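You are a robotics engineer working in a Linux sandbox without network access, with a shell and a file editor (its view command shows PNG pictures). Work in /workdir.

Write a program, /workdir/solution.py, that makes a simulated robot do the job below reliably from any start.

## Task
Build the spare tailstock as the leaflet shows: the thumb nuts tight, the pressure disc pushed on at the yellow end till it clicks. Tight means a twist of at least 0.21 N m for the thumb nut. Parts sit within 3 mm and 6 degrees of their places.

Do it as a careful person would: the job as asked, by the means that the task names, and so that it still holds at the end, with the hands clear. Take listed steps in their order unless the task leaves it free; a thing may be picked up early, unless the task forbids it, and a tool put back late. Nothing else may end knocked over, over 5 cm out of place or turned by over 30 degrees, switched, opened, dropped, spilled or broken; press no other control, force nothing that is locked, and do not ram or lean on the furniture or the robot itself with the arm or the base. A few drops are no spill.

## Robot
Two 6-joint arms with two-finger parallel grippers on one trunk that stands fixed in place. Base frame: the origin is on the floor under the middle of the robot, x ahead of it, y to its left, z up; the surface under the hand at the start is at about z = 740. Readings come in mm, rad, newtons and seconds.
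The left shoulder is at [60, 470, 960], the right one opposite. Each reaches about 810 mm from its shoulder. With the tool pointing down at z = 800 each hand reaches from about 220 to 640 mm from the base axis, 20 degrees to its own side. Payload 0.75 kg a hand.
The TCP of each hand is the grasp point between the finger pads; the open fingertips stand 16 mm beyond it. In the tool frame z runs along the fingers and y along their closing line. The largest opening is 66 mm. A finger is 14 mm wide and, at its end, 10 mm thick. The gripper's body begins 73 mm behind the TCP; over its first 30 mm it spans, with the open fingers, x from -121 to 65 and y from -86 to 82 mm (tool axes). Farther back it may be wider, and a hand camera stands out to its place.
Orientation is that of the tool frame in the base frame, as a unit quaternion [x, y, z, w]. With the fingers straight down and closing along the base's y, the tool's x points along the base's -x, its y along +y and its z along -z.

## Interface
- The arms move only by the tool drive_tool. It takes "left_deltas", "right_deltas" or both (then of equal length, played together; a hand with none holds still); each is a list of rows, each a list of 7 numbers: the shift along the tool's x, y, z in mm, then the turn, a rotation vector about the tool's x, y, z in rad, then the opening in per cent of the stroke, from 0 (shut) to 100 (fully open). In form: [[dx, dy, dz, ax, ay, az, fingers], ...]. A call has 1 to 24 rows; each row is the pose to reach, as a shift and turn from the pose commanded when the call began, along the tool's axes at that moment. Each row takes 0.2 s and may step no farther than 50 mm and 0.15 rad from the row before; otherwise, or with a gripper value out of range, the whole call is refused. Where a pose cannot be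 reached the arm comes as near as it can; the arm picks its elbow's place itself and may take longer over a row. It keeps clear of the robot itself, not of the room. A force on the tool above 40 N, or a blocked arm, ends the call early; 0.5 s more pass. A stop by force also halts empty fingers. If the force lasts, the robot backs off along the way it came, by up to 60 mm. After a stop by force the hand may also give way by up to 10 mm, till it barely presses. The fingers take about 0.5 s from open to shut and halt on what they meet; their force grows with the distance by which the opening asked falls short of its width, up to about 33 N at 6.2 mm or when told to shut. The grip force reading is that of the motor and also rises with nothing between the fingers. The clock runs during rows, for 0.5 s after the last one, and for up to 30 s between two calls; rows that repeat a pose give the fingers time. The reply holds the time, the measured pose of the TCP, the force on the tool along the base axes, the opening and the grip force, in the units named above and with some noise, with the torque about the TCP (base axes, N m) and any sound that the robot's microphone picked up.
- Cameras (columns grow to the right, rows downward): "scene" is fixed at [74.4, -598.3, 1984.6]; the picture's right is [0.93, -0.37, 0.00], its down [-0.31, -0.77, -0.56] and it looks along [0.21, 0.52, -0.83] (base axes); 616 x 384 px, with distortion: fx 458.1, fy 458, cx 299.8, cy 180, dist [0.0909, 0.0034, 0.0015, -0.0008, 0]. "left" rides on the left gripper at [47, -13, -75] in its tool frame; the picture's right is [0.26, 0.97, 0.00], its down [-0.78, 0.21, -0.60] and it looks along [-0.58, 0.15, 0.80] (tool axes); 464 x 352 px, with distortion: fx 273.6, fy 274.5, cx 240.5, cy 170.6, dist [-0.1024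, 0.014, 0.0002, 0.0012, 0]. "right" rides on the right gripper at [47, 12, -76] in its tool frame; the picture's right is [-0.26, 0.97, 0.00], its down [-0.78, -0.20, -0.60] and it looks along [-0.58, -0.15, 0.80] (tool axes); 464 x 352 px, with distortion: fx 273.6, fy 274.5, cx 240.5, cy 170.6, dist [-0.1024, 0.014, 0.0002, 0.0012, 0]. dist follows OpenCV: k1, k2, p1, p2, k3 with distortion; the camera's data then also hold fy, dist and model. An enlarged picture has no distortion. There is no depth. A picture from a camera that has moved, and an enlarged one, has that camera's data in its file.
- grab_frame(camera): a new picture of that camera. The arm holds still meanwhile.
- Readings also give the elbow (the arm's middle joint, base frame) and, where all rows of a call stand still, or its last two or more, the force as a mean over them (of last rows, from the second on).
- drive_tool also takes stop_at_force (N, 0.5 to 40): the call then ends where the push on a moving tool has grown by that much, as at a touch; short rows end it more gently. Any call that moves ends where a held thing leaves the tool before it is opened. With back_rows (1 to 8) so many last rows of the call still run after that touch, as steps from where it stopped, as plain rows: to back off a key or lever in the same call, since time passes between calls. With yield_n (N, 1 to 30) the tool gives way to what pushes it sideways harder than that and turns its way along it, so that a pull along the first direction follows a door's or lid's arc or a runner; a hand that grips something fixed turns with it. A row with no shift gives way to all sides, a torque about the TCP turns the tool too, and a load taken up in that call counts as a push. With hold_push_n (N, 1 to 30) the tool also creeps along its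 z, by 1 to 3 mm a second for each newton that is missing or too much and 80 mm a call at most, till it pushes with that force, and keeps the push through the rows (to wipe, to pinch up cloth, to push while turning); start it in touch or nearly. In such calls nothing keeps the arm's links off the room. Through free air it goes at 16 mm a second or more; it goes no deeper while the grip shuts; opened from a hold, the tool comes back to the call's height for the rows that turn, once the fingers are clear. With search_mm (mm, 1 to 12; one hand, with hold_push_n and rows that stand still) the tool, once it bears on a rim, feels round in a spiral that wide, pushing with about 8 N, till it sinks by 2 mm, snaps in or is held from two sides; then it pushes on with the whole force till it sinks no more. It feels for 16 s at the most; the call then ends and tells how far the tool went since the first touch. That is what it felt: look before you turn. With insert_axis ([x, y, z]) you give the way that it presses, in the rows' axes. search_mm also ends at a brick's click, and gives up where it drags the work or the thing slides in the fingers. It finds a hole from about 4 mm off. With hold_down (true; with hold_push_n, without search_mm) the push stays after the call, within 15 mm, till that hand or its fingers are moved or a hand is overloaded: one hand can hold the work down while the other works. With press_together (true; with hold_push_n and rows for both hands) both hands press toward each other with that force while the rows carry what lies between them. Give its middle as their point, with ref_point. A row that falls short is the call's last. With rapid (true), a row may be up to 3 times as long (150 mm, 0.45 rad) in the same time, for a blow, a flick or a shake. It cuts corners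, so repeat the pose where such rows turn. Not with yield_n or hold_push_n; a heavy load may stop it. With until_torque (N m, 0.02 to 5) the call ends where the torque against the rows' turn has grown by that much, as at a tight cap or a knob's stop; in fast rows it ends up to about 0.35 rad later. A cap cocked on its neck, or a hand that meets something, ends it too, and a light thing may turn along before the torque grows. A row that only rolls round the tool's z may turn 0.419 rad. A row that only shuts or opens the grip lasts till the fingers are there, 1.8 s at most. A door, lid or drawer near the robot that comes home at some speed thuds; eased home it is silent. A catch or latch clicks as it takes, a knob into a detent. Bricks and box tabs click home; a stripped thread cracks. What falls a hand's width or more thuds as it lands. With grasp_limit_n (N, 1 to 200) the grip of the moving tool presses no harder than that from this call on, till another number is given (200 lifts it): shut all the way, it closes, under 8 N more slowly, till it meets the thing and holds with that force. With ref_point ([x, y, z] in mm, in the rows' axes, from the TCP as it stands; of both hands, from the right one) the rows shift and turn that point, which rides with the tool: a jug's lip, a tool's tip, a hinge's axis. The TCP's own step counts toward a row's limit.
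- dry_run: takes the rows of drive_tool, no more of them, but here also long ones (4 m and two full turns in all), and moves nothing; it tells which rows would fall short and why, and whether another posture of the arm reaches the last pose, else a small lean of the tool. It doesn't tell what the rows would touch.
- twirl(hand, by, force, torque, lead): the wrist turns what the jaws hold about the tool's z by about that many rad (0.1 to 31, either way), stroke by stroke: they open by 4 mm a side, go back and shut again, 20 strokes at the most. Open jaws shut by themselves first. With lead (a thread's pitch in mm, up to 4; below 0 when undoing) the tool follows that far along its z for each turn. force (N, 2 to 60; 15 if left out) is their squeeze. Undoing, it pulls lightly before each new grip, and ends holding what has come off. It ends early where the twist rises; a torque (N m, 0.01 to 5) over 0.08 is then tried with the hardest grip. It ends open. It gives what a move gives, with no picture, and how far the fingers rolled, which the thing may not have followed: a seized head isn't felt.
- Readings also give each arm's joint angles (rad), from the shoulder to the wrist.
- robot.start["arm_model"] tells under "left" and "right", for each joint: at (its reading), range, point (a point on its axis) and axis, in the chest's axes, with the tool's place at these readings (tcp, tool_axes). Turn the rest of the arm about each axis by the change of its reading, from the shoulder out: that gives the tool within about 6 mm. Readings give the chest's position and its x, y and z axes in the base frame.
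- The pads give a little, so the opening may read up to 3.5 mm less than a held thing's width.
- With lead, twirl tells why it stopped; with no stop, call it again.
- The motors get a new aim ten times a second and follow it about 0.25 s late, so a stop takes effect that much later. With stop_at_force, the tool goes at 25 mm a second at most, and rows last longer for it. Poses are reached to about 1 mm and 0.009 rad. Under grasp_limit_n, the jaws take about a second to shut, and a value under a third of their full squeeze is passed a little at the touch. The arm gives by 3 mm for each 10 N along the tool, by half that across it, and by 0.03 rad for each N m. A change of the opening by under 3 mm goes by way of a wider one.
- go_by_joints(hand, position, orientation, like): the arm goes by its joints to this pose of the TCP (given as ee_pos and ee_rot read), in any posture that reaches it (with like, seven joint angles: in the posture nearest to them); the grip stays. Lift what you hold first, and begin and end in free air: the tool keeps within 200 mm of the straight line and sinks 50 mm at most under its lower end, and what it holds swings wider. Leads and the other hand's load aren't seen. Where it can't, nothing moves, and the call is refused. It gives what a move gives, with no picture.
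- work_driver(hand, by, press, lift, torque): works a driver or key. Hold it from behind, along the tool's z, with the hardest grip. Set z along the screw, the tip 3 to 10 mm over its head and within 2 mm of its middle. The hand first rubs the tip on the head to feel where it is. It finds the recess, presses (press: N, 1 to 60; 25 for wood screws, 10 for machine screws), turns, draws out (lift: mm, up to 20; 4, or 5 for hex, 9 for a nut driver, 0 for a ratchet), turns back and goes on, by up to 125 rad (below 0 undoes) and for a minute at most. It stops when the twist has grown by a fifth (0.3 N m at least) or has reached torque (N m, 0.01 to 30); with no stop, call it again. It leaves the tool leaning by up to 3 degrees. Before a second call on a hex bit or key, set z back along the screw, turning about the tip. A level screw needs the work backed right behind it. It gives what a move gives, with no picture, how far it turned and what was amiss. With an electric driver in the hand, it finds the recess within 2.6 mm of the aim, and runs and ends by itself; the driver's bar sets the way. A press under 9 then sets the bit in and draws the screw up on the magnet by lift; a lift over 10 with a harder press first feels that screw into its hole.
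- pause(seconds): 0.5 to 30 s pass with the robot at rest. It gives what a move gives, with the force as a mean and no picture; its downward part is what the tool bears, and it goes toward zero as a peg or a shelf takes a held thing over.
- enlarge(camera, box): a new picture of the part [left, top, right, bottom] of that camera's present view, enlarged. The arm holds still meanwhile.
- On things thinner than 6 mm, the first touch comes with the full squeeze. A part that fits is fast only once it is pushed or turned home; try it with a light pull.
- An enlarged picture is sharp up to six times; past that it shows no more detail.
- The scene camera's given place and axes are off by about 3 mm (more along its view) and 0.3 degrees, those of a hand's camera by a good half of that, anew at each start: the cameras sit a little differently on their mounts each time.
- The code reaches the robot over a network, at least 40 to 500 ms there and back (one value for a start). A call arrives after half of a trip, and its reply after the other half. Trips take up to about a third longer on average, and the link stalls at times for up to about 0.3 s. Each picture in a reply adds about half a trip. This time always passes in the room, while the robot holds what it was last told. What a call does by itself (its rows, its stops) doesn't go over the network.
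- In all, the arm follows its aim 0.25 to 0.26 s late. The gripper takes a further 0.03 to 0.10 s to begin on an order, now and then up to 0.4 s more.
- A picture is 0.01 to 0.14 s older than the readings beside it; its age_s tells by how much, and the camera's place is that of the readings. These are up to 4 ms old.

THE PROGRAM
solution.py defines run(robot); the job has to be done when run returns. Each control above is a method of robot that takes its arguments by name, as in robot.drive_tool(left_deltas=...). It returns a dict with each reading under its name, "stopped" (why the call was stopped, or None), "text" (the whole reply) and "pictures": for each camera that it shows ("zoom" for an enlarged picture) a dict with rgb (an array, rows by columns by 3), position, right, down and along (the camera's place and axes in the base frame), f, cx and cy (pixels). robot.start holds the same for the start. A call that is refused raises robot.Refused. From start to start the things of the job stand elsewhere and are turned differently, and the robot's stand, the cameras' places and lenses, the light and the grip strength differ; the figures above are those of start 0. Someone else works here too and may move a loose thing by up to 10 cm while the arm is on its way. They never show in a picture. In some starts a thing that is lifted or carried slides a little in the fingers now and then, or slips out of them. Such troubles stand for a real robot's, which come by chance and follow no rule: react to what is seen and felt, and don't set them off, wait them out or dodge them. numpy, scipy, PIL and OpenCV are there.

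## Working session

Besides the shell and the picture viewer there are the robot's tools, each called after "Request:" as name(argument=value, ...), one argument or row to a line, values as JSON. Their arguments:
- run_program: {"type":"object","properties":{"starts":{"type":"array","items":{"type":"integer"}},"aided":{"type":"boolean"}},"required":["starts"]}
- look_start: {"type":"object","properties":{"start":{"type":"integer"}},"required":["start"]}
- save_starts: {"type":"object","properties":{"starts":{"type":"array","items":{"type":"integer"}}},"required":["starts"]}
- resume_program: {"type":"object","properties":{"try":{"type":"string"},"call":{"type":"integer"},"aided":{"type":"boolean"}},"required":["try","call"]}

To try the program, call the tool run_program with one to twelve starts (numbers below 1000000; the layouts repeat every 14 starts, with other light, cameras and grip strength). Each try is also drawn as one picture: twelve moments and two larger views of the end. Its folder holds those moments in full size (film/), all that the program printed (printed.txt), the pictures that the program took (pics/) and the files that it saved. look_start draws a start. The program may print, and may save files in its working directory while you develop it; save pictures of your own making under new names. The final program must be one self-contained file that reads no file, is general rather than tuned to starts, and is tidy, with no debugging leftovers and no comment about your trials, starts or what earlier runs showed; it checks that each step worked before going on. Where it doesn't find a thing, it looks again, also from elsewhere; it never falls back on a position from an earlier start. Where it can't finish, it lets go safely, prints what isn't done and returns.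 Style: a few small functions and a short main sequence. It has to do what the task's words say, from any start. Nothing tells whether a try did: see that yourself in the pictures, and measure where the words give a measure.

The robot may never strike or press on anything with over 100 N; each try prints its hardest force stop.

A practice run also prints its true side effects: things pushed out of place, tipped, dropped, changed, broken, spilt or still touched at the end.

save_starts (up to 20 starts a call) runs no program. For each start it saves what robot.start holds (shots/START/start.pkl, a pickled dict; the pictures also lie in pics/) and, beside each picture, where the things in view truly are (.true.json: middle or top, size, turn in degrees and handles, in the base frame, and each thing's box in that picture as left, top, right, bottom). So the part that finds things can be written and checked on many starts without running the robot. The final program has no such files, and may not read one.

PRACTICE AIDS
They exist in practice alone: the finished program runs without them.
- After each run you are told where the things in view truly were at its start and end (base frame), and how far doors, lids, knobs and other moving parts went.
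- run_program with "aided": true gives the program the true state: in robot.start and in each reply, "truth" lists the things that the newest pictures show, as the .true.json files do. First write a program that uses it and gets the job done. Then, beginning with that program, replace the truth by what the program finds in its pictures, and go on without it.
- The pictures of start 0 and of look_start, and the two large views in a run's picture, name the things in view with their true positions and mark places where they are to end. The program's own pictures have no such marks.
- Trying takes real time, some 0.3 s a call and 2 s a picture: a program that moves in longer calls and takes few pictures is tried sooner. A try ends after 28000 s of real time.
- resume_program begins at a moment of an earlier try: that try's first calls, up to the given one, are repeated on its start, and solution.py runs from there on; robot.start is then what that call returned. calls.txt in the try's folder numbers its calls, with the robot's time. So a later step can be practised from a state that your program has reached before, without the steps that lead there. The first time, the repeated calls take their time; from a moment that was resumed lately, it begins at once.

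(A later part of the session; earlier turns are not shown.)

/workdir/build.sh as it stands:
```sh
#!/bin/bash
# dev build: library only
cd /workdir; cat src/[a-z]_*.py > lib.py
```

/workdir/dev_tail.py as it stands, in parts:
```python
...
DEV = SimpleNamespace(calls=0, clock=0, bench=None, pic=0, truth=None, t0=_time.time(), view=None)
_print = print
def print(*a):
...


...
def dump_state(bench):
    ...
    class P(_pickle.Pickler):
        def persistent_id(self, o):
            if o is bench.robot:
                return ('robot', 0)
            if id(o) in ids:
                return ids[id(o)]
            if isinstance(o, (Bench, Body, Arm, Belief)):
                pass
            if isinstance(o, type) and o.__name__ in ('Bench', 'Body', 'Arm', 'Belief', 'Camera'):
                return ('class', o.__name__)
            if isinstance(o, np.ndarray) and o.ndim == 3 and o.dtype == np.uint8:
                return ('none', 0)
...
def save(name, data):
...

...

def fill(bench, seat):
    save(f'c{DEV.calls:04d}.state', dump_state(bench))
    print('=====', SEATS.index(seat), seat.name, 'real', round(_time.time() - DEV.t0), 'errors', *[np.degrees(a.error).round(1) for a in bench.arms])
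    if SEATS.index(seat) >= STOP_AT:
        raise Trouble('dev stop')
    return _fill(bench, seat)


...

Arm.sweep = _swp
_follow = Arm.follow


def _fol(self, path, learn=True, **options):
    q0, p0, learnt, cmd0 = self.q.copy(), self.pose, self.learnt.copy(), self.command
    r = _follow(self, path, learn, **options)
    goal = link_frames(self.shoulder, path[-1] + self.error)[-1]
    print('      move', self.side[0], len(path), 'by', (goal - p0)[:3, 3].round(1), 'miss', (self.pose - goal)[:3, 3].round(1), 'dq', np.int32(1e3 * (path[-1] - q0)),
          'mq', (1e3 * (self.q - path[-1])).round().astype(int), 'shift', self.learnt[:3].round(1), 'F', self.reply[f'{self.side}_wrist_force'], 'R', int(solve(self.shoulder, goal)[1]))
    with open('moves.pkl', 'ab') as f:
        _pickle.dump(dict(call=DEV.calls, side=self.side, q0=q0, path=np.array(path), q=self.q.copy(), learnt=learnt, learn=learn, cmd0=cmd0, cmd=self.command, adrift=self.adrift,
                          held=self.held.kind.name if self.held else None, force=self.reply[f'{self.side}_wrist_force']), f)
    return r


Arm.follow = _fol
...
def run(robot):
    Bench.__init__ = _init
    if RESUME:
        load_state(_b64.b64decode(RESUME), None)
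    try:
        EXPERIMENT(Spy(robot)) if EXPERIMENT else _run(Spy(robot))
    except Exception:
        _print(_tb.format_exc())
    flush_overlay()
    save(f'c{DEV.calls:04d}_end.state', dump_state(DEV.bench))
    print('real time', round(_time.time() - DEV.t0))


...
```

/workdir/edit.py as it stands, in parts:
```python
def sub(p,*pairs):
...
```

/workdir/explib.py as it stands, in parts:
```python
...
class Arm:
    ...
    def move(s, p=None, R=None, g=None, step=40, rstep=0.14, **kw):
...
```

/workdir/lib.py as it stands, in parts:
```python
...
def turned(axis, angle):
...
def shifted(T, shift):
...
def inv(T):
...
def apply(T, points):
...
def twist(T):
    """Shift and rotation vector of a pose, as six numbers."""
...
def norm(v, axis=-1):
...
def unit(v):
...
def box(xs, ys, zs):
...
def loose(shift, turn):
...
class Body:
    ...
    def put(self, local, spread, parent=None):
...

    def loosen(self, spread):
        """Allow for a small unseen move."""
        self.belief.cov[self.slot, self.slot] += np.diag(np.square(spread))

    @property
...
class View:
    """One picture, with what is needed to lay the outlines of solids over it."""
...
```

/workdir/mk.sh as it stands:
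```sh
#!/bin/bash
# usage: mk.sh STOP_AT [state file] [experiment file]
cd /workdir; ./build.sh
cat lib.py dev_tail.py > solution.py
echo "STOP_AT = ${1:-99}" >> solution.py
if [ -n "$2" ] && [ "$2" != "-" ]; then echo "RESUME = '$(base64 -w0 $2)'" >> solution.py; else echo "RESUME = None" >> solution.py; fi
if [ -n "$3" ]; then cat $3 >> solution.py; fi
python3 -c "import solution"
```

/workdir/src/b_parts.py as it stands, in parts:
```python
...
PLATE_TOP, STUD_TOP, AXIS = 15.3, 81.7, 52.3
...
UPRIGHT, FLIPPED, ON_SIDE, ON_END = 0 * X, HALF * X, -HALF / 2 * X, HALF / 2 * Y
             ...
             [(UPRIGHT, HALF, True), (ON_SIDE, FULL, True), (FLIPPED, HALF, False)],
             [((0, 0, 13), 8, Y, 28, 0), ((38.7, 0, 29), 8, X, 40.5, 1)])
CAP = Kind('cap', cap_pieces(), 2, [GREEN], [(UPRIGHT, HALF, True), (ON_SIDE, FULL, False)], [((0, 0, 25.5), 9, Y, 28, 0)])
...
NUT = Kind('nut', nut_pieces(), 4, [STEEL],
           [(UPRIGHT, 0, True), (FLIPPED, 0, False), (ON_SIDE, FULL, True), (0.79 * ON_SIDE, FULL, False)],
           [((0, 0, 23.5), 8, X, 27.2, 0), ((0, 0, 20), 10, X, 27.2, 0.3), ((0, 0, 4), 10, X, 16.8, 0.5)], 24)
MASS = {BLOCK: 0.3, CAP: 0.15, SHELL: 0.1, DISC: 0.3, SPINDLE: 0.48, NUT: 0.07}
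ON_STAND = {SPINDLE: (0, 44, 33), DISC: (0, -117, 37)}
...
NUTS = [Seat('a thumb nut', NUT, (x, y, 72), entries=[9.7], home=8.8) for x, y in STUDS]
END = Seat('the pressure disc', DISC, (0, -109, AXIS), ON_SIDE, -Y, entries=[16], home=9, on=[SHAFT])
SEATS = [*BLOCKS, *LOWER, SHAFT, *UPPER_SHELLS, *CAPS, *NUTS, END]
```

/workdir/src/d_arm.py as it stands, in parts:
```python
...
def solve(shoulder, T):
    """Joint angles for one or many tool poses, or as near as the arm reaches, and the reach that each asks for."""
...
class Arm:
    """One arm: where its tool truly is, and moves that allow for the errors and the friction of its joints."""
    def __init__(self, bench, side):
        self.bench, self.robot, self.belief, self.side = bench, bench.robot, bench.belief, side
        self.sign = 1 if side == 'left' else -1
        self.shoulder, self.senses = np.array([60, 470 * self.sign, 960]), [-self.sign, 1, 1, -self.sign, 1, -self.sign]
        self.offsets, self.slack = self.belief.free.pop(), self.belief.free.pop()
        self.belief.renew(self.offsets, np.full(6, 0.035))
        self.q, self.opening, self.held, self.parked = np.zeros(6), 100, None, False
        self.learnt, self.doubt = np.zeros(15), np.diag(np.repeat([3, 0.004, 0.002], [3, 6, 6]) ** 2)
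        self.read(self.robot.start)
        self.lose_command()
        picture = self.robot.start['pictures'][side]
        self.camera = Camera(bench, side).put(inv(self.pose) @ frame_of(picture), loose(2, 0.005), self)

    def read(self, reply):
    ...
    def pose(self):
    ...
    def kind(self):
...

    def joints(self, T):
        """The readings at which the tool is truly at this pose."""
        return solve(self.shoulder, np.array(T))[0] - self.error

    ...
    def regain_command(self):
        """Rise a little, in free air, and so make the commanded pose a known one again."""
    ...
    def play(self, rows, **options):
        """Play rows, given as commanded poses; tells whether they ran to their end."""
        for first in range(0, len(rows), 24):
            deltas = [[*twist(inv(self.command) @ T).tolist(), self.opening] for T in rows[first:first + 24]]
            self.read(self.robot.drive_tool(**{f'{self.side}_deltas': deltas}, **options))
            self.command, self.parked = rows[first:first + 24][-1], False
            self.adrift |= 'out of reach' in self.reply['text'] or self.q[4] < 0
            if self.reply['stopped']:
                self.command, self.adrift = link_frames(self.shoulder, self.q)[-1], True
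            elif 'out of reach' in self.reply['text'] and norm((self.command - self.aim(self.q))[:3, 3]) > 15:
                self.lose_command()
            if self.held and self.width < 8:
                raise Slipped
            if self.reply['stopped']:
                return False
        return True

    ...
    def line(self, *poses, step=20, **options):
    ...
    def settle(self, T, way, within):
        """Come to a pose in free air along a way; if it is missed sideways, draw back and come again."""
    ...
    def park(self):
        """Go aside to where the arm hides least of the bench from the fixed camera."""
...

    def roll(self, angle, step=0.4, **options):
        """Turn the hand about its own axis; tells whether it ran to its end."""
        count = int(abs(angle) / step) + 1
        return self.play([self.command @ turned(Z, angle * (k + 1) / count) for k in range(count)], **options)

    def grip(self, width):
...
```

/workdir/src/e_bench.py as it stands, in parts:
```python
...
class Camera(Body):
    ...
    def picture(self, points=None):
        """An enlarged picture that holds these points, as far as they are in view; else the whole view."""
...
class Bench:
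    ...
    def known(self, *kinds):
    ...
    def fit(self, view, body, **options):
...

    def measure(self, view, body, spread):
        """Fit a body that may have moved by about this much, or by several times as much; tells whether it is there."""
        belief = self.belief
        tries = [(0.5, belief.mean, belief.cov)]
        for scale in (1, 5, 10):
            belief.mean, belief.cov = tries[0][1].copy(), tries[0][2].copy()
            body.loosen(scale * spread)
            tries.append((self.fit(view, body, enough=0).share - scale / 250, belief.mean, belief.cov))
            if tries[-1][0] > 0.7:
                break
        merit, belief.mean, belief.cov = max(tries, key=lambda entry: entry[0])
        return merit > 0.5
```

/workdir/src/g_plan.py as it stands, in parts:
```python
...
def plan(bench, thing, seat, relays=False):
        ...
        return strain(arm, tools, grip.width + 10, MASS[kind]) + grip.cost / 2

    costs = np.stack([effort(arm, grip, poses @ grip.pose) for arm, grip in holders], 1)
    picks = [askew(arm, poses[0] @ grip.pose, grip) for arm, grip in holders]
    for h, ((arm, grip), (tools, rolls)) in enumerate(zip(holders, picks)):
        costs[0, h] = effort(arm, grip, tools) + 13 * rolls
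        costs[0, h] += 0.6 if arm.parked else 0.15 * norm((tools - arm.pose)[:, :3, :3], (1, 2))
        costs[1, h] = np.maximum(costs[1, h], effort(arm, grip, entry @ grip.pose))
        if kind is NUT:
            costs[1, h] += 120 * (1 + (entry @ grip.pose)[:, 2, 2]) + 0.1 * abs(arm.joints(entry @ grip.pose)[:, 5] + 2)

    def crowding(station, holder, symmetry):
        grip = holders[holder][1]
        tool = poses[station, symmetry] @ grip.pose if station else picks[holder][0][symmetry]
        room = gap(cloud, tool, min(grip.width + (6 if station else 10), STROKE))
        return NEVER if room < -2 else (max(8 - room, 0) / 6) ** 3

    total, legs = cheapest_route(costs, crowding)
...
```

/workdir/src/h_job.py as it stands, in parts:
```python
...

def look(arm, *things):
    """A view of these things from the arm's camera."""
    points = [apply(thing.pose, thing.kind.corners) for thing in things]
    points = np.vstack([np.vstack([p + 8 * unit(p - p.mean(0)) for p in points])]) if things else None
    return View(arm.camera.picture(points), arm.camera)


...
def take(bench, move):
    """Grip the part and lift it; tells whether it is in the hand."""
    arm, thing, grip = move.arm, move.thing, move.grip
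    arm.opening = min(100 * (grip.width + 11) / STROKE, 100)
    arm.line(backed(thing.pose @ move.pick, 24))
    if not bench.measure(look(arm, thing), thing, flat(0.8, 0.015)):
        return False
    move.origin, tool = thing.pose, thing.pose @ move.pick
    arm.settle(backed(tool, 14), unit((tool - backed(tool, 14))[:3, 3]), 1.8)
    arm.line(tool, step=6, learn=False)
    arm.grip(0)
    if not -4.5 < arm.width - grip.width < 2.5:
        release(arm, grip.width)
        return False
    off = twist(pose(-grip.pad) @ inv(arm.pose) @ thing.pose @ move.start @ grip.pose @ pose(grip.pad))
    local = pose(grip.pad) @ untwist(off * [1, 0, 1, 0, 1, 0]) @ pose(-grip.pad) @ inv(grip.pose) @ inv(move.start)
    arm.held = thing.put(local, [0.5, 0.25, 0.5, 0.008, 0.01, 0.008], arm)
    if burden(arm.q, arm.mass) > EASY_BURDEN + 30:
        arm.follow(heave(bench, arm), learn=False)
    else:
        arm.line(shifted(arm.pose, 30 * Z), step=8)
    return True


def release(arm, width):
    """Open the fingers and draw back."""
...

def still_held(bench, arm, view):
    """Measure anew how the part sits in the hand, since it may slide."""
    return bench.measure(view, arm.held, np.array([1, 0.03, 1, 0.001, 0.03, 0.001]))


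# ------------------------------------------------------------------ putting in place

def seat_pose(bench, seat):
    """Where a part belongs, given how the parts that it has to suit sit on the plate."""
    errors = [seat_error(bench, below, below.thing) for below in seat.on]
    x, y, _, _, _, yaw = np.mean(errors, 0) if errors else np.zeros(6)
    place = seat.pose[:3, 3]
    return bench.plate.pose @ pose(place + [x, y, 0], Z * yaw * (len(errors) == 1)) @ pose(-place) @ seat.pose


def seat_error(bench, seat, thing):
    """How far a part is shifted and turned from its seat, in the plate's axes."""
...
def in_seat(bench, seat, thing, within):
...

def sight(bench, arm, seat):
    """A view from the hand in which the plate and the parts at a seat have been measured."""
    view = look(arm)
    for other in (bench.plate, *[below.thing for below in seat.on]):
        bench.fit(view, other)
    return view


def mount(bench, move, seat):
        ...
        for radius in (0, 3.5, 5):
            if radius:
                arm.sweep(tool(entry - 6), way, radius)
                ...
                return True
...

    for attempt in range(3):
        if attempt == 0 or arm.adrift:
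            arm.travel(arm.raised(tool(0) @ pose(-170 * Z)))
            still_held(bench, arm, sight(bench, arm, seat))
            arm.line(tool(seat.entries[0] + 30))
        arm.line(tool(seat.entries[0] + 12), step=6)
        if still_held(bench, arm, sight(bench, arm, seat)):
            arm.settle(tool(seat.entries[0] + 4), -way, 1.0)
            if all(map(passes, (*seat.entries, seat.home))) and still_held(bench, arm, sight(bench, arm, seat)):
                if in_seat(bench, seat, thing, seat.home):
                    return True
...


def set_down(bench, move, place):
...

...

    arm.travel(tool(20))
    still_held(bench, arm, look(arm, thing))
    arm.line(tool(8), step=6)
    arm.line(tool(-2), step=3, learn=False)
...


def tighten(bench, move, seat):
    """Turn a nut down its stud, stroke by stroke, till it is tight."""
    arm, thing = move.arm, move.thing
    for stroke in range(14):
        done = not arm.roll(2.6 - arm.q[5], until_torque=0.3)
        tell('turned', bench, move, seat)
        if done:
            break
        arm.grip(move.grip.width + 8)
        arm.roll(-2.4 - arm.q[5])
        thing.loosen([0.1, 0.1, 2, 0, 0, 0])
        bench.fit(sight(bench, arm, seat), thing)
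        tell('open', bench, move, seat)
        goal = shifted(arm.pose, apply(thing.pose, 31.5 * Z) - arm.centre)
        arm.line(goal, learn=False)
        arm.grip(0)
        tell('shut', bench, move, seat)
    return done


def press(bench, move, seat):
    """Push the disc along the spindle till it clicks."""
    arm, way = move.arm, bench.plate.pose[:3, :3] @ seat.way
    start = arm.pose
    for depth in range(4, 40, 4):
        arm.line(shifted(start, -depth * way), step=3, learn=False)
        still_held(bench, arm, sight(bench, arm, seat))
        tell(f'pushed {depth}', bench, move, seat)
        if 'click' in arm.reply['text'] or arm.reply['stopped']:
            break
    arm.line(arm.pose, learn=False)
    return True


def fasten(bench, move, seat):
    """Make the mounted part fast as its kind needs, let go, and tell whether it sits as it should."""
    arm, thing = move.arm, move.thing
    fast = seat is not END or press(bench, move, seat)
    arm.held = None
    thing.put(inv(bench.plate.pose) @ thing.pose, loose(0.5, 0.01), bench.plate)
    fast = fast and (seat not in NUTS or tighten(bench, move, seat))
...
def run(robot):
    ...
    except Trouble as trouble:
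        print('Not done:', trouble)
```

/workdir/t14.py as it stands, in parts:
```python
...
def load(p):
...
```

View /workdir/tmp/a.png

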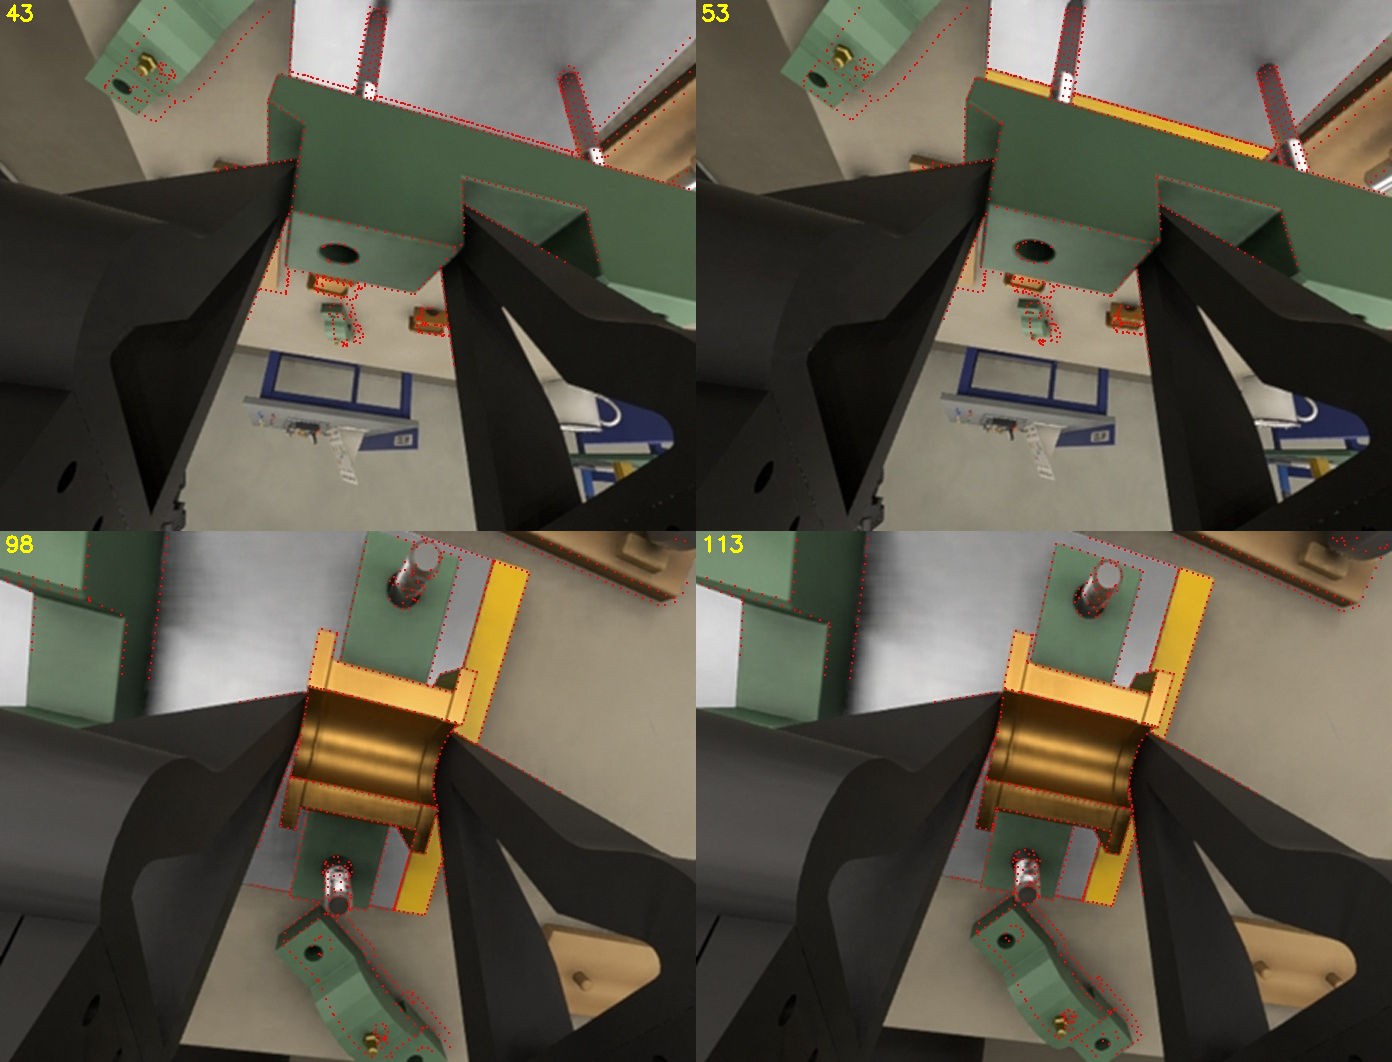

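```bash
cd /workdir; for r in 13 2; do grep -B3 "taken True width 5[45]" runs/023_start$r/log.txt | grep move | cut -c1-180;  grep -A2 "taken True width 5[45]" runs/023_start$r/log.txt | grep move | cut -c1-180; done; grep -B3 -A2 "heave" runs/023_start2/log.txt | cut -c1-200
python3 - <<'E'
from edit import sub
sub('src/b_parts.py',"((38.7, 0, 29), 8, X, 40.5, 1)","((38.7, 0, 29), 8, X, 40.5, 3)","(0, -109, AXIS), ON_SIDE, -Y, entries=[16], home=9","(0, -107, AXIS), ON_SIDE, -Y, entries=[17.5], home=11")
sub('src/g_plan.py','''        if kind is NUT:
''','''        costs[1, h] += (np.maximum(solve(arm.shoulder, entry @ grip.pose)[1] - 570, 0) / 15) ** 2
        if kind is NUT:
''')
sub('src/e_bench.py','''    def measure(self, view, body, spread):
        """Fit a body that may have moved by about this much, or by several times as much; tells whether it is there."""
''','''    def measure(self, view, body, spread, mover=None):
        """Fit a body after a move, its own or another's, of about this size or several times as much.

        Tells whether the body was found.
        """
''','body.loosen(scale * spread)','(mover or body).loosen(scale * spread)')
sub('src/d_arm.py','''    def joints(self, T):''','''    def loosen(self, spread):
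        self.belief.cov[self.slack, self.slack] += np.diag(np.square(spread))

    def joints(self, T):''',
"""        self.q, self.opening, self.held, self.parked = np.zeros(6), 100, None, False
""","""        self.q, self.opening, self.held, self.parked, self.clicked = np.zeros(6), 100, None, False, False
""",
"""            self.adrift |= 'out of reach'""","""            self.clicked |= 'snap' in self.reply['text'] or 'click' in self.reply['text']
            self.adrift |= 'out of reach'""",
"""            if self.held and self.width < 8:""","""            if self.held and (self.width < 8 or 'left the tool' in self.reply['text']):""")
s=open('src/h_job.py').read()
a=s.index('def tighten('); b=s.index('def fill(')
s=s[:a]+'''def tighten(bench, move, seat):
    """Turn a nut down its stud, stroke by stroke and slowly at the end; tells whether it took the twist."""
    arm, nut = move.arm, move.thing
    back = arm.pose @ turned(Z, -2.4 - arm.q[5])
    for _ in range(16):
        height = seat_error(bench, seat, nut)[2]
        if height < 2 or not arm.roll(2.6 - arm.q[5], 0.4, until_torque=TWIST):
            if not arm.roll(min(2.9 - arm.q[5], 5), 0.08, until_torque=TWIST) and height < 3:
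                return True
        arm.grip(move.grip.width + 8)
        if arm.adrift:
            arm.regain_command()
        arm.roll(-2.4 - arm.q[5], 0.4)
        sight(bench, arm, seat)
        if not (bench.measure(arm.view, nut, np.array([0.1, 0.1, 1.5, 0.001, 0.001, 0])) and in_seat(bench, seat, nut, 10)):
            return False
        tool = shifted(back, apply(nut.pose, 23.5 * Z) - apply(back, 8 * Z))
        arm.line(shifted(tool, 7 * Z))
        arm.settle(tool, -Z, 1.5)
        arm.grip(0)
    return False


def press(bench, move, seat):
    """Push the disc along the spindle till it clicks; tells whether it did."""
    arm, way = move.arm, bench.plate.pose[:3, :3] @ seat.way
    home = shifted(arm.pose, way * ((seat_pose(bench, seat) - move.thing.pose)[:3, 3] @ way))
    for depth in (2, 5, 8, 11, 14):
        if arm.clicked or not arm.line(shifted(home, -depth * way), step=2, learn=False):
            break
    return arm.clicked


def fasten(bench, move, seat):
    """Make the mounted part fast as its kind needs, let go, and tell whether it sits as it should."""
    arm, thing = move.arm, move.thing
    fast = seat is not END or press(bench, move, seat)
    arm.held = None
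    thing.put(inv(bench.plate.pose) @ thing.pose, loose(0.5, 0.01), bench.plate)
    fast = fast and (seat not in NUTS or tighten(bench, move, seat))
    release(arm, move.grip.width)
    sight(bench, arm, seat)
    return bench.measure(arm.view, thing, loose(0.5, 0.01)) and fast and in_seat(bench, seat, thing, 2.5)


'''+s[b:]
open('src/h_job.py','w').write(s)
sub('src/h_job.py',
'''def look(arm, *things):
    """A view of these things from the arm's camera."""
    points = [apply(thing.pose, thing.kind.corners) for thing in things]
    points = np.vstack([np.vstack([p + 8 * unit(p - p.mean(0)) for p in points])]) if things else None
    return View(arm.camera.picture(points), arm.camera)
''','''def look(arm, thing=None):
    """A new view from the arm's camera, narrowed to a thing if one is given."""
    points = apply(thing.pose, thing.kind.corners + 8 * unit(thing.kind.corners - thing.kind.centre)) if thing else None
    arm.view = View(arm.camera.picture(points), arm.camera)
    return arm.view
''',
'''def still_held(bench, arm, view):
    """Measure anew how the part sits in the hand, since it may slide."""
    return bench.measure(view, arm.held,''','''def still_held(bench, arm):
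    """Measure in the last view how the part sits in the hand, since it may slide."""
    return bench.measure(arm.view, arm.held,''',
'''    """A view from the hand in which the plate and the parts at a seat have been measured."""
    view = look(arm)
    for other in (bench.plate, *[below.thing for below in seat.on]):
        bench.fit(view, other)
    return view
''','''    """Look from the hand and measure the plate, the parts that a seat depends on and the hand's load."""
    found = bench.measure(look(arm), bench.plate, np.full(6, 0.0007), arm)
    for below in seat.on:
        bench.fit(arm.view, below.thing)
    return (not arm.held or still_held(bench, arm)) and found
''',
'''            still_held(bench, arm, sight(bench, arm, seat))
            arm.line(tool(seat.entries[0] + 30))
        arm.line(tool(seat.entries[0] + 12), step=6)
        if still_held(bench, arm, sight(bench, arm, seat)):
            arm.settle(tool(seat.entries[0] + 4), -way, 1.0)
            if all(map(passes, (*seat.entries, seat.home))) and still_held(bench, arm, sight(bench, arm, seat)):
''','''            sight(bench, arm, seat)
            arm.line(tool(seat.entries[0] + 35))
        arm.line(tool(seat.entries[0] + 14 + 6 * attempt), step=6)
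        if sight(bench, arm, seat) or attempt == 2:
            arm.settle(tool(seat.entries[0] + 4), -way, 1.0)
            if all(map(passes, (*seat.entries, seat.home))):
                sight(bench, arm, seat)
''',
'''    for attempt in range(3):
        if attempt == 0''','''    arm.clicked = False
    for attempt in range(3):
        if attempt == 0''',
'''    still_held(bench, arm, look(arm, thing))
''','''    look(arm, thing)
    still_held(bench, arm)
''',
'''    x, y, _, _, _, yaw = np.mean(errors, 0) if errors else np.zeros(6)''','''    x, y, _, _, _, yaw = np.mean(errors, 0) * [0.6, 0.9, 0, 0, 0, 0.9] if errors else np.zeros(6)''',
'''# ------------------------------------------------------------------ putting in place
''','''# ------------------------------------------------------------------ putting in place

TWIST = 0.3

''')
sub('src/d_arm.py','def roll(self, angle, step=0.4, **options):','def roll(self, angle, step, **options):')
sub('dev_tail.py',"""            if isinstance(o, np.ndarray) and o.ndim == 3""","""            if isinstance(o, View):
                return ('none', 0)
            if isinstance(o, np.ndarray) and o.ndim == 3""",
"""Arm.sweep = _swp
""","""Arm.sweep = _swp
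_roll = Arm.roll


def _rol(self, angle, step, **options):
    q = self.q[5]
    r = _roll(self, angle, step, **options)
    if angle > 0:
        nut = min(DEV.bench.known(NUT), key=lambda t: norm(t.centre - self.centre))
        p = inv(DEV.bench.plate.pose)
        print('    roll %.2f->%.2f' % (q, self.q[5]), step, r, 'nut z %.1f' % ((p @ nut.pose)[2, 3] - 72), 'tool', apply(p @ self.pose, 8 * Z) - apply(p @ nut.pose, 23.5 * Z), 'w', self.width, self.reply[self.side + '_moment'])
    return r


Arm.roll = _rol
""",
"""    save(f'c{DEV.calls:04d}_end.state'""","""    try:
        r = robot.grab_frame(camera='scene')
        cv2.imwrite('end_scene.png', r['pictures']['scene']['rgb'][..., ::-1])
        if r.get('truth'):
            save('truth_end.pkl', _pickle.dumps(r['truth']))
        p = DEV.bench.camera.picture(apply(DEV.bench.plate.pose, box((-100, 100), (-130, 110), (0, 100))))
        cv2.imwrite('end.png', p['rgb'][..., ::-1])
    except Exception:
        _print(_tb.format_exc())
    save(f'c{DEV.calls:04d}_end.state'""")
sub('src/h_job.py',"""        print('Not done:', trouble)
""","""        print('Not done:', trouble)
    for arm in bench.arms:
        if not arm.parked:
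            arm.park()
""")
E
./mk.sh 99; export OMP_NUM_THREADS=1 OPENBLAS_NUM_THREADS=1; (python3 t_plan.py "[0,2,3,9]" > tmp/o1.txt 2>&1 &  python3 t_plan.py "[1,10,12,13]" > tmp/o2.txt 2>&1; wait); cat tmp/o1.txt tmp/o2.txt
```

```text
[165 363s]       move r 3 by [ 4.3 -1.1 -9.9] miss [0.6 1.1 0.5] dq [ -7  26 -16   4  -9  -9] mq [  0   5 -12   2   9   2] shift [ 4.1 -0.  -1.3] F [-8.2, -7.7, -0.9] R 541
[166 364s]       move r 3 by [  4.3   0.2 -13.5] miss [ 1.1  2.3 -2.1] dq [ -4  34 -18   0 -18  -6] mq [  2  11 -14  -2   0   4] shift [ 4.1 -0.  -1.3] F [5.1, 7.0, -0.4] R 545
[168 367s]       move r 4 by [-0.   0.  30.1] miss [1.3 2.1 4.4] dq [  0 -50  -8   8  58 -11] mq [ 2 -4 -4 -5 -4  6] shift [ 4.1 -1.5 -3.1] F [-3.0, -1.8, -2.1] R 548
[169 370s]       move r 8 by [-143.9  -64.1  145.7] miss [-1.  -3.2  2.4] dq [  -7 -534  385  336  411 -213] mq [ -2 -15  15  -3  -5  -5] shift [ 5.4  1.7 -4. ] F [8.6, 7.0, 2.3] R
[170 370s]     fit plate 0.80/123 moved [-0.92  0.53  0.01] 0.2
[215 497s]       move r 3 by [  0.3   0.1 -10.3] miss [0.9 0.7 0.7] dq [  0  20  -4  -4 -11   3] mq [-1  0 -3  4 -2 -3] shift [ 1.  -0.5 -3.7] F [-3.8, -2.8, -0.4] R 550
[216 498s]       move r 3 by [  1.6  -0.3 -14.4] miss [0.  1.1 2.3] dq [  0  30  -9  -4 -17   2] mq [ 1 -3 -2  2  3 -2] shift [ 1.  -0.5 -3.7] F [5.0, 3.7, 0.2] R 551
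[218 502s]       move r 4 by [-0.1  0.1 30. ] miss [-0.5  0.3  2.6] dq [  0 -45 -17   1  62  -3] mq [ 0 -5  1  3  3  1] shift [ 1.2 -0.3 -4.3] F [-12.0, -7.9, -4.2] R 554
[219 504s]       move r 7 by [-122.7   23.8  152.2] miss [ 1.2  1.6 -0.6] dq [ 131 -361  118  105  381   57] mq [ 1  2 -2 -1 -8 -2] shift [ 1.3 -1.  -4.6] F [11.0, 9.7, 2.7] R 538
[220 504s]     fit plate 0.86/146 moved [-0.31  0.18  0.06] 0.0
[191 440s]       move l 2 by [ 0.5 -3.2 -9.1] miss [-0.8 -1.9 -1.5] dq [ -3  28 -27   5   1 -13] mq [ -3   6 -10  13   3 -14] shift [-0.4 -1.1 -2.7] F [-2.6, 1.4, -0.8] R 537
[192 442s]       move l 4 by [0.8 1.9 1.5] miss [-0.2 -0.6 -2.3] dq [  2  -6   9 -13  -3  14] mq [-1  6 -5  4  0 -3] shift [-0.5 -0.9 -2.3] F [-3.4, 2.2, 0.7] R 537
[193 444s]       move l 3 by [ 6.1 -5.4 -8.9] miss [-0.8  0.  -0.8] dq [ -1  46 -63  22   2 -29] mq [-1 -1  5 -4 -3  9] shift [-0.5 -0.9 -2.3] F [-5.9, 3.3, 0.0] R 546
[194 445s]   heave 1279 -> 1138 20
[196 454s]       move l 20 by [-155.2  125.1  114.9] miss [ 1.1  0.4 -0.1] dq [   77     0  -403   544  1579 -1011] mq [-1 -4  0 14 -5  3] shift [-0.5 -0.9 -2.3] F [17.0, -8.5, -4.8] R 587
[196 454s]   taken True width 19.6 of 20
layout 0 plate [440. 143. 781.]
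    blo:l0.7(0,0) blo:l0.7(0,0) she:l0.6(0,0) she:l0.6(0,0) spi:l0.9(20,5) she:r1.5(4,4)> she:l1.5(0,0) she:r1.5(4,4)> she:l1.5(0,0) cap:r0.9(0,0)> cap:l0.9(0,0) cap:r2.1(30,29)> cap:l0.9(0,0) nut:r0.7(4,5)> nut:l0.7(0,0) nut:r0.7(4,4)> nut:l0.7(0,0) nut:r1.4(14,15)> nut:l1.2(0,0) nut:r3.3(39,50)> nut:l0.7(0,0) dis:l5.3(45,45)> dis:l0.7(10,14) 111.4
layout 2 plate [440.  -5. 781.]
    blo:l1.0(0,0)> blo:r1.0(9,10) blo:l1.3(15,15) she:l0.6(0,0)> she:r0.6(4,5) she:l1.5(14,15) spi:l22.8(52,44) she:r1.7(0,0) she:r2.3(14,14)> she:l1.8(0,0) cap:r1.1(4,5) cap:l2.6(15,15) nut:r2.9(0,0)> nut:l2.9(10,10) nut:r0.7(0,0)> nut:l0.7(0,0) nut:r2.8(9,10) nut:r0.6(0,0) dis:r0.8(20,0) 83.3
layout 3 plate [444. 144. 781.]
    blo:l0.7(0,0) block:MISSING she:l0.6(0,0) she:l0.6(5,4) spi:l1.6(30,0) she:r1.5(0,0)> she:l1.5(0,0) she:r1.4(19,19)> she:l0.7(0,0) cap:r0.9(0,0)> cap:l0.9(0,0) cap:l5.5(50,50) nut:r0.7(0,0)> nut:l0.7(0,0) nut:r0.7(0,0)> nut:l0.7(0,0) nut:r1.3(0,0)> nut:l1.3(0,0) nut:r6.0(49,39)> nut:l3.1(40,50)> nut:l0.7(0,0) dis:l4.0(48,40)> dis:l0.7(10,14) 98.2
layout 9 plate [447.   0. 781.]
    blo:l1.0(0,0)> blo:r1.0(4,4) blo:l4.4(35,34) she:l0.7(0,0)> she:r0.7(9,9) she:l0.7(4,4) spi:l12.9(54,31) she:r2.0(4,4) she:r1.9(0,0)> she:l1.9(0,0) cap:r1.3(5,4) cap:r1.9(25,25)> cap:l1.2(4,4) nut:r3.0(0,0)> nut:l3.0(10,9) nut:r0.7(0,0)> nut:l0.7(0,0) nut:r3.3(9,9) nut:l5.9(49,39)> nut:l3.1(40,50)> nut:r0.6(0,0) dis:r12.5(37,19) 94.0
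layout 1 plate [439.  90. 781.]
    blo:l0.9(4,4) blo:l0.9(5,4) she:l0.7(9,9) she:l0.6(0,0) spi:l1.3(24,15) she:r2.0(0,0)> she:l2.0(4,5) she:r1.5(0,0)> she:l1.5(0,0) cap:r1.4(9,9)> cap:l1.3(4,4) cap:r3.7(24,24)> cap:l0.9(0,0) nut:l1.5(5,4) nut:r0.7(0,0)> nut:l0.7(0,0) nut:r3.2(0,0)> nut:l3.2(10,10) nut:r2.0(41,29)> nut:l0.7(0,0) dis:r8.3(48,39) 102.9
layout 10 plate [386.  -9. 781.]
    blo:l3.3(29,29) blo:l0.7(0,0) she:l2.2(25,24) she:l1.8(10,9) spi:l8.5(35,30) she:r1.5(0,0) she:r2.6(15,14) cap:r1.2(0,0) cap:r3.8(30,29) nut:l1.8(25,25)> nut:l1.1(0,0) nut:r1.8(4,4) nut:r0.7(0,0) nut:r0.6(0,0) dis:r0.6(9,0) 55.3
layout 12 plate [445. 145. 781.]
    blo:l0.7(0,0) blo:l0.7(0,0) she:l0.6(0,0) she:l1.0(10,10) spi:l3.5(38,25) she:r1.5(0,0)> she:l1.5(0,0) she:r1.5(0,0)> she:l1.5(0,0) cap:r1.1(15,14)> cap:l0.9(0,0) cap:r3.1(29,29)> cap:l0.9(0,0) nut:l0.7(0,0) nut:l2.7(5,5) nut:r1.3(0,0)> nut:l1.3(4,5) nut:r0.7(0,0)> nut:l0.7(0,0) dis:l11.8(35,20) 78.4
layout 13 plate [388.  42. 781.]
    blo:l1.1(9,9) blo:l0.7(0,0) she:l0.8(9,9) she:l0.6(0,0) spi:l2.4(31,10) she:r1.8(0,0) shell:MISSING cap:r1.2(4,4) cap:r3.3(19,19)> cap:l1.9(34,34) nut:r3.0(39,40)> nut:l0.7(0,0) nut:r3.3(39,40)> nut:l0.7(0,0) nut:l6.0(28,10)> nut:l5.3(40,50)> nut:r2.8(9,9) nut:MISSING dis:r1.0(24,14) 48.7
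```

```bash
cd /workdir; sed -i 's/DISC: 0.3,/DISC: 0.18,/' src/b_parts.py; ./mk.sh 99
```

```text
(no output)
```

Request:
run_program(
  starts=[0,2,3,6,9,12],
  aided=true,
)

```text
start 0: the program ran to its end; ended at 1743 s after 739 calls; force stops 0; side effects: none; picture: runs/024_start0/film.png
truly, at the start (base frame, mm): 
truly, at the end (base frame, mm): bearing half middle [439.0, 199.0, 782.0], turned 90.0 degrees; bearing half middle [439.0, 200.0, 803.0], turned -90.0 degrees; bearing block middle [440.0, 99.0, 777.0], turned -90.0 degrees; bearing cap middle [440.0, 99.0, 817.0], turned 90.0 degrees; bearing half middle [440.0, 99.0, 782.0], turned 90.0 degrees; bearing half middle [440.0, 99.0, 803.0], turned 90.0 degrees; bearing block middle [439.0, 199.0, 777.0], turned -90.0 degrees; bearing cap middle [440.0, 199.0, 817.0], turned -90.0 degrees; steel spindle middle [439.0, 134.0, 792.0], turned -180.0 degrees; thumb nut middle [395.0, 100.0, 825.0], turned 2.0 degrees; thumb nut middle [485.0, 100.0, 825.0], turned -124.0 degrees; thumb nut middle [485.0, 200.0, 825.0], turned -30.0 degrees; thumb nut middle [395.0, 200.0, 825.0], turned -33.0 degrees; pressure disc middle [439.0, 41.0, 792.0], turned -180.0 degrees
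[738 1743s] real time 1808

start 2: the program ran to its end; ended at 1749 s after 729 calls; force stops 1, the hardest at 40 N; side effects: none; picture: runs/024_start2/film.png
truly, at the start (base frame, mm): 
truly, at the end (base frame, mm): bearing half middle [439.0, 51.0, 782.0], turned 91.0 degrees; bearing half middle [441.0, -50.0, 803.0], turned -90.0 degrees; bearing block middle [439.0, 51.0, 777.0], turned 90.0 degrees; bearing cap middle [439.0, 50.0, 817.0], turned 90.0 degrees; bearing half middle [441.0, -50.0, 782.0], turned -90.0 degrees; bearing half middle [440.0, 51.0, 803.0], turned -90.0 degrees; bearing block middle [441.0, -51.0, 777.0], turned -90.0 degrees; bearing cap middle [441.0, -50.0, 817.0], turned -90.0 degrees; steel spindle middle [440.0, -14.0, 792.0], turned -179.0 degrees; thumb nut middle [485.0, -50.0, 825.0], turned -20.0 degrees; thumb nut middle [485.0, 50.0, 825.0], turned 12.0 degrees; thumb nut middle [395.0, 50.0, 825.0], turned 69.0 degrees; thumb nut middle [395.0, -50.0, 825.0], turned -74.0 degrees; pressure disc middle [441.0, -108.0, 792.0], turned -179.0 degrees
[728 1748s] real time 1823

start 3: the program ran to its end; ended at 300 s after 137 calls; force stops 0; side effects: none; picture: runs/024_start3/film.png
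truly, at the start (base frame, mm): bearing half middle [520.0, 502.0, 750.0], turned -89.0 degrees; bearing half middle [432.0, -196.0, 750.0], turned -113.0 degrees; bearing block middle [341.0, 340.0, 761.0], turned 132.0 degrees; bearing cap middle [540.0, -206.0, 759.0], turned -150.0 degrees; bearing half middle [452.0, 393.0, 750.0], turned -50.0 degrees; bearing half middle [629.0, -196.0, 750.0], turned -85.0 degrees; bearing block middle [415.0, 509.0, 761.0], turned 168.0 degrees; bearing cap middle [550.0, -45.0, 759.0], turned 66.0 degrees; steel spindle middle [601.0, 240.0, 773.0], turned 176.0 degrees; thumb nut middle [428.0, -101.0, 753.0], turned 127.0 degrees; thumb nut middle [324.0, -181.0, 762.0], turned -85.0 degrees; thumb nut middle [320.0, -239.0, 762.0], turned -15.0 degrees; thumb nut middle [362.0, -327.0, 753.0], turned 148.0 degrees; pressure disc middle [589.0, 79.0, 777.0], turned 178.0 degrees; nut board middle [333.0, -180.0, 748.0], turned -91.0 degrees; spindle rest middle [597.0, 196.0, 755.0], turned -94.0 degrees
truly, at the end (base frame, mm): bearing half middle [520.0, 502.0, 750.0], turned -89.0 degrees; bearing half middle [432.0, -196.0, 750.0], turned -113.0 degrees; bearing block middle [440.0, 99.0, 777.0], turned -90.0 degrees; bearing cap middle [540.0, -206.0, 759.0], turned -150.0 degrees; bearing half middle [452.0, 393.0, 750.0], turned -50.0 degrees; bearing half middle [629.0, -196.0, 750.0], turned -85.0 degrees; bearing block middle [415.0, 509.0, 761.0], turned 168.0 degrees; bearing cap middle [550.0, -45.0, 759.0], turned 66.0 degrees; steel spindle middle [601.0, 240.0, 773.0], turned 176.0 degrees; thumb nut middle [428.0, -101.0, 753.0], turned 127.0 degrees; thumb nut middle [324.0, -181.0, 762.0],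 turned -85.0 degrees; thumb nut middle [320.0, -239.0, 762.0], turned -15.0 degrees; thumb nut middle [362.0, -327.0, 753.0], turned 148.0 degrees; pressure disc middle [589.0, 79.0, 777.0], turned 178.0 degrees
[135 284s] Not done: found no part for it that can be picked up
[136 284s] real time 456

start 6: the program ran to its end; ended at 300 s after 119 calls; force stops 0; side effects: none; picture: runs/024_start6/film.png
truly, at the start (base frame, mm): 
truly, at the end (base frame, mm): 
[115 291s] Not done: found no part for it that can be picked up
[118 300s] real time 349

start 9: the program ran to its end; ended at 496 s after 195 calls; force stops 0; side effects: ts block0 on the floor; picture: runs/024_start9/film.png
truly, at the start (base frame, mm): 
truly, at the end (base frame, mm): 
[193 477s] Not done: found no part for it that can be picked up
[194 477s] real time 579

start 12: the program ran to its end; ended at 1734 s after 713 calls; force stops 1, the hardest at 40 N; side effects: none; picture: runs/024_start12/film.png
truly, at the start (base frame, mm): 
truly, at the end (base frame, mm): bearing half middle [440.0, 201.0, 782.0], turned 90.0 degrees; bearing half middle [440.0, 201.0, 803.0], turned -90.0 degrees; bearing block middle [440.0, 100.0, 777.0], turned -90.0 degrees; bearing cap middle [441.0, 99.0, 817.0], turned 90.0 degrees; bearing half middle [440.0, 100.0, 782.0], turned -90.0 degrees; bearing half middle [440.0, 100.0, 803.0], turned 90.0 degrees; bearing block middle [440.0, 201.0, 777.0], turned 90.0 degrees; bearing cap middle [441.0, 201.0, 817.0], turned -90.0 degrees; steel spindle middle [440.0, 136.0, 792.0], turned 180.0 degrees; thumb nut middle [485.0, 200.0, 825.0], turned 102.0 degrees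; thumb nut middle [395.0, 200.0, 825.0], turned -7.0 degrees; thumb nut middle [485.0, 100.0, 825.0], turned 136.0 degrees; thumb nut middle [395.0, 100.0, 825.0], turned -173.0 degrees; pressure disc middle [439.0, 42.0, 792.0], turned 180.0 degrees
[712 1734s] real time 1753
```

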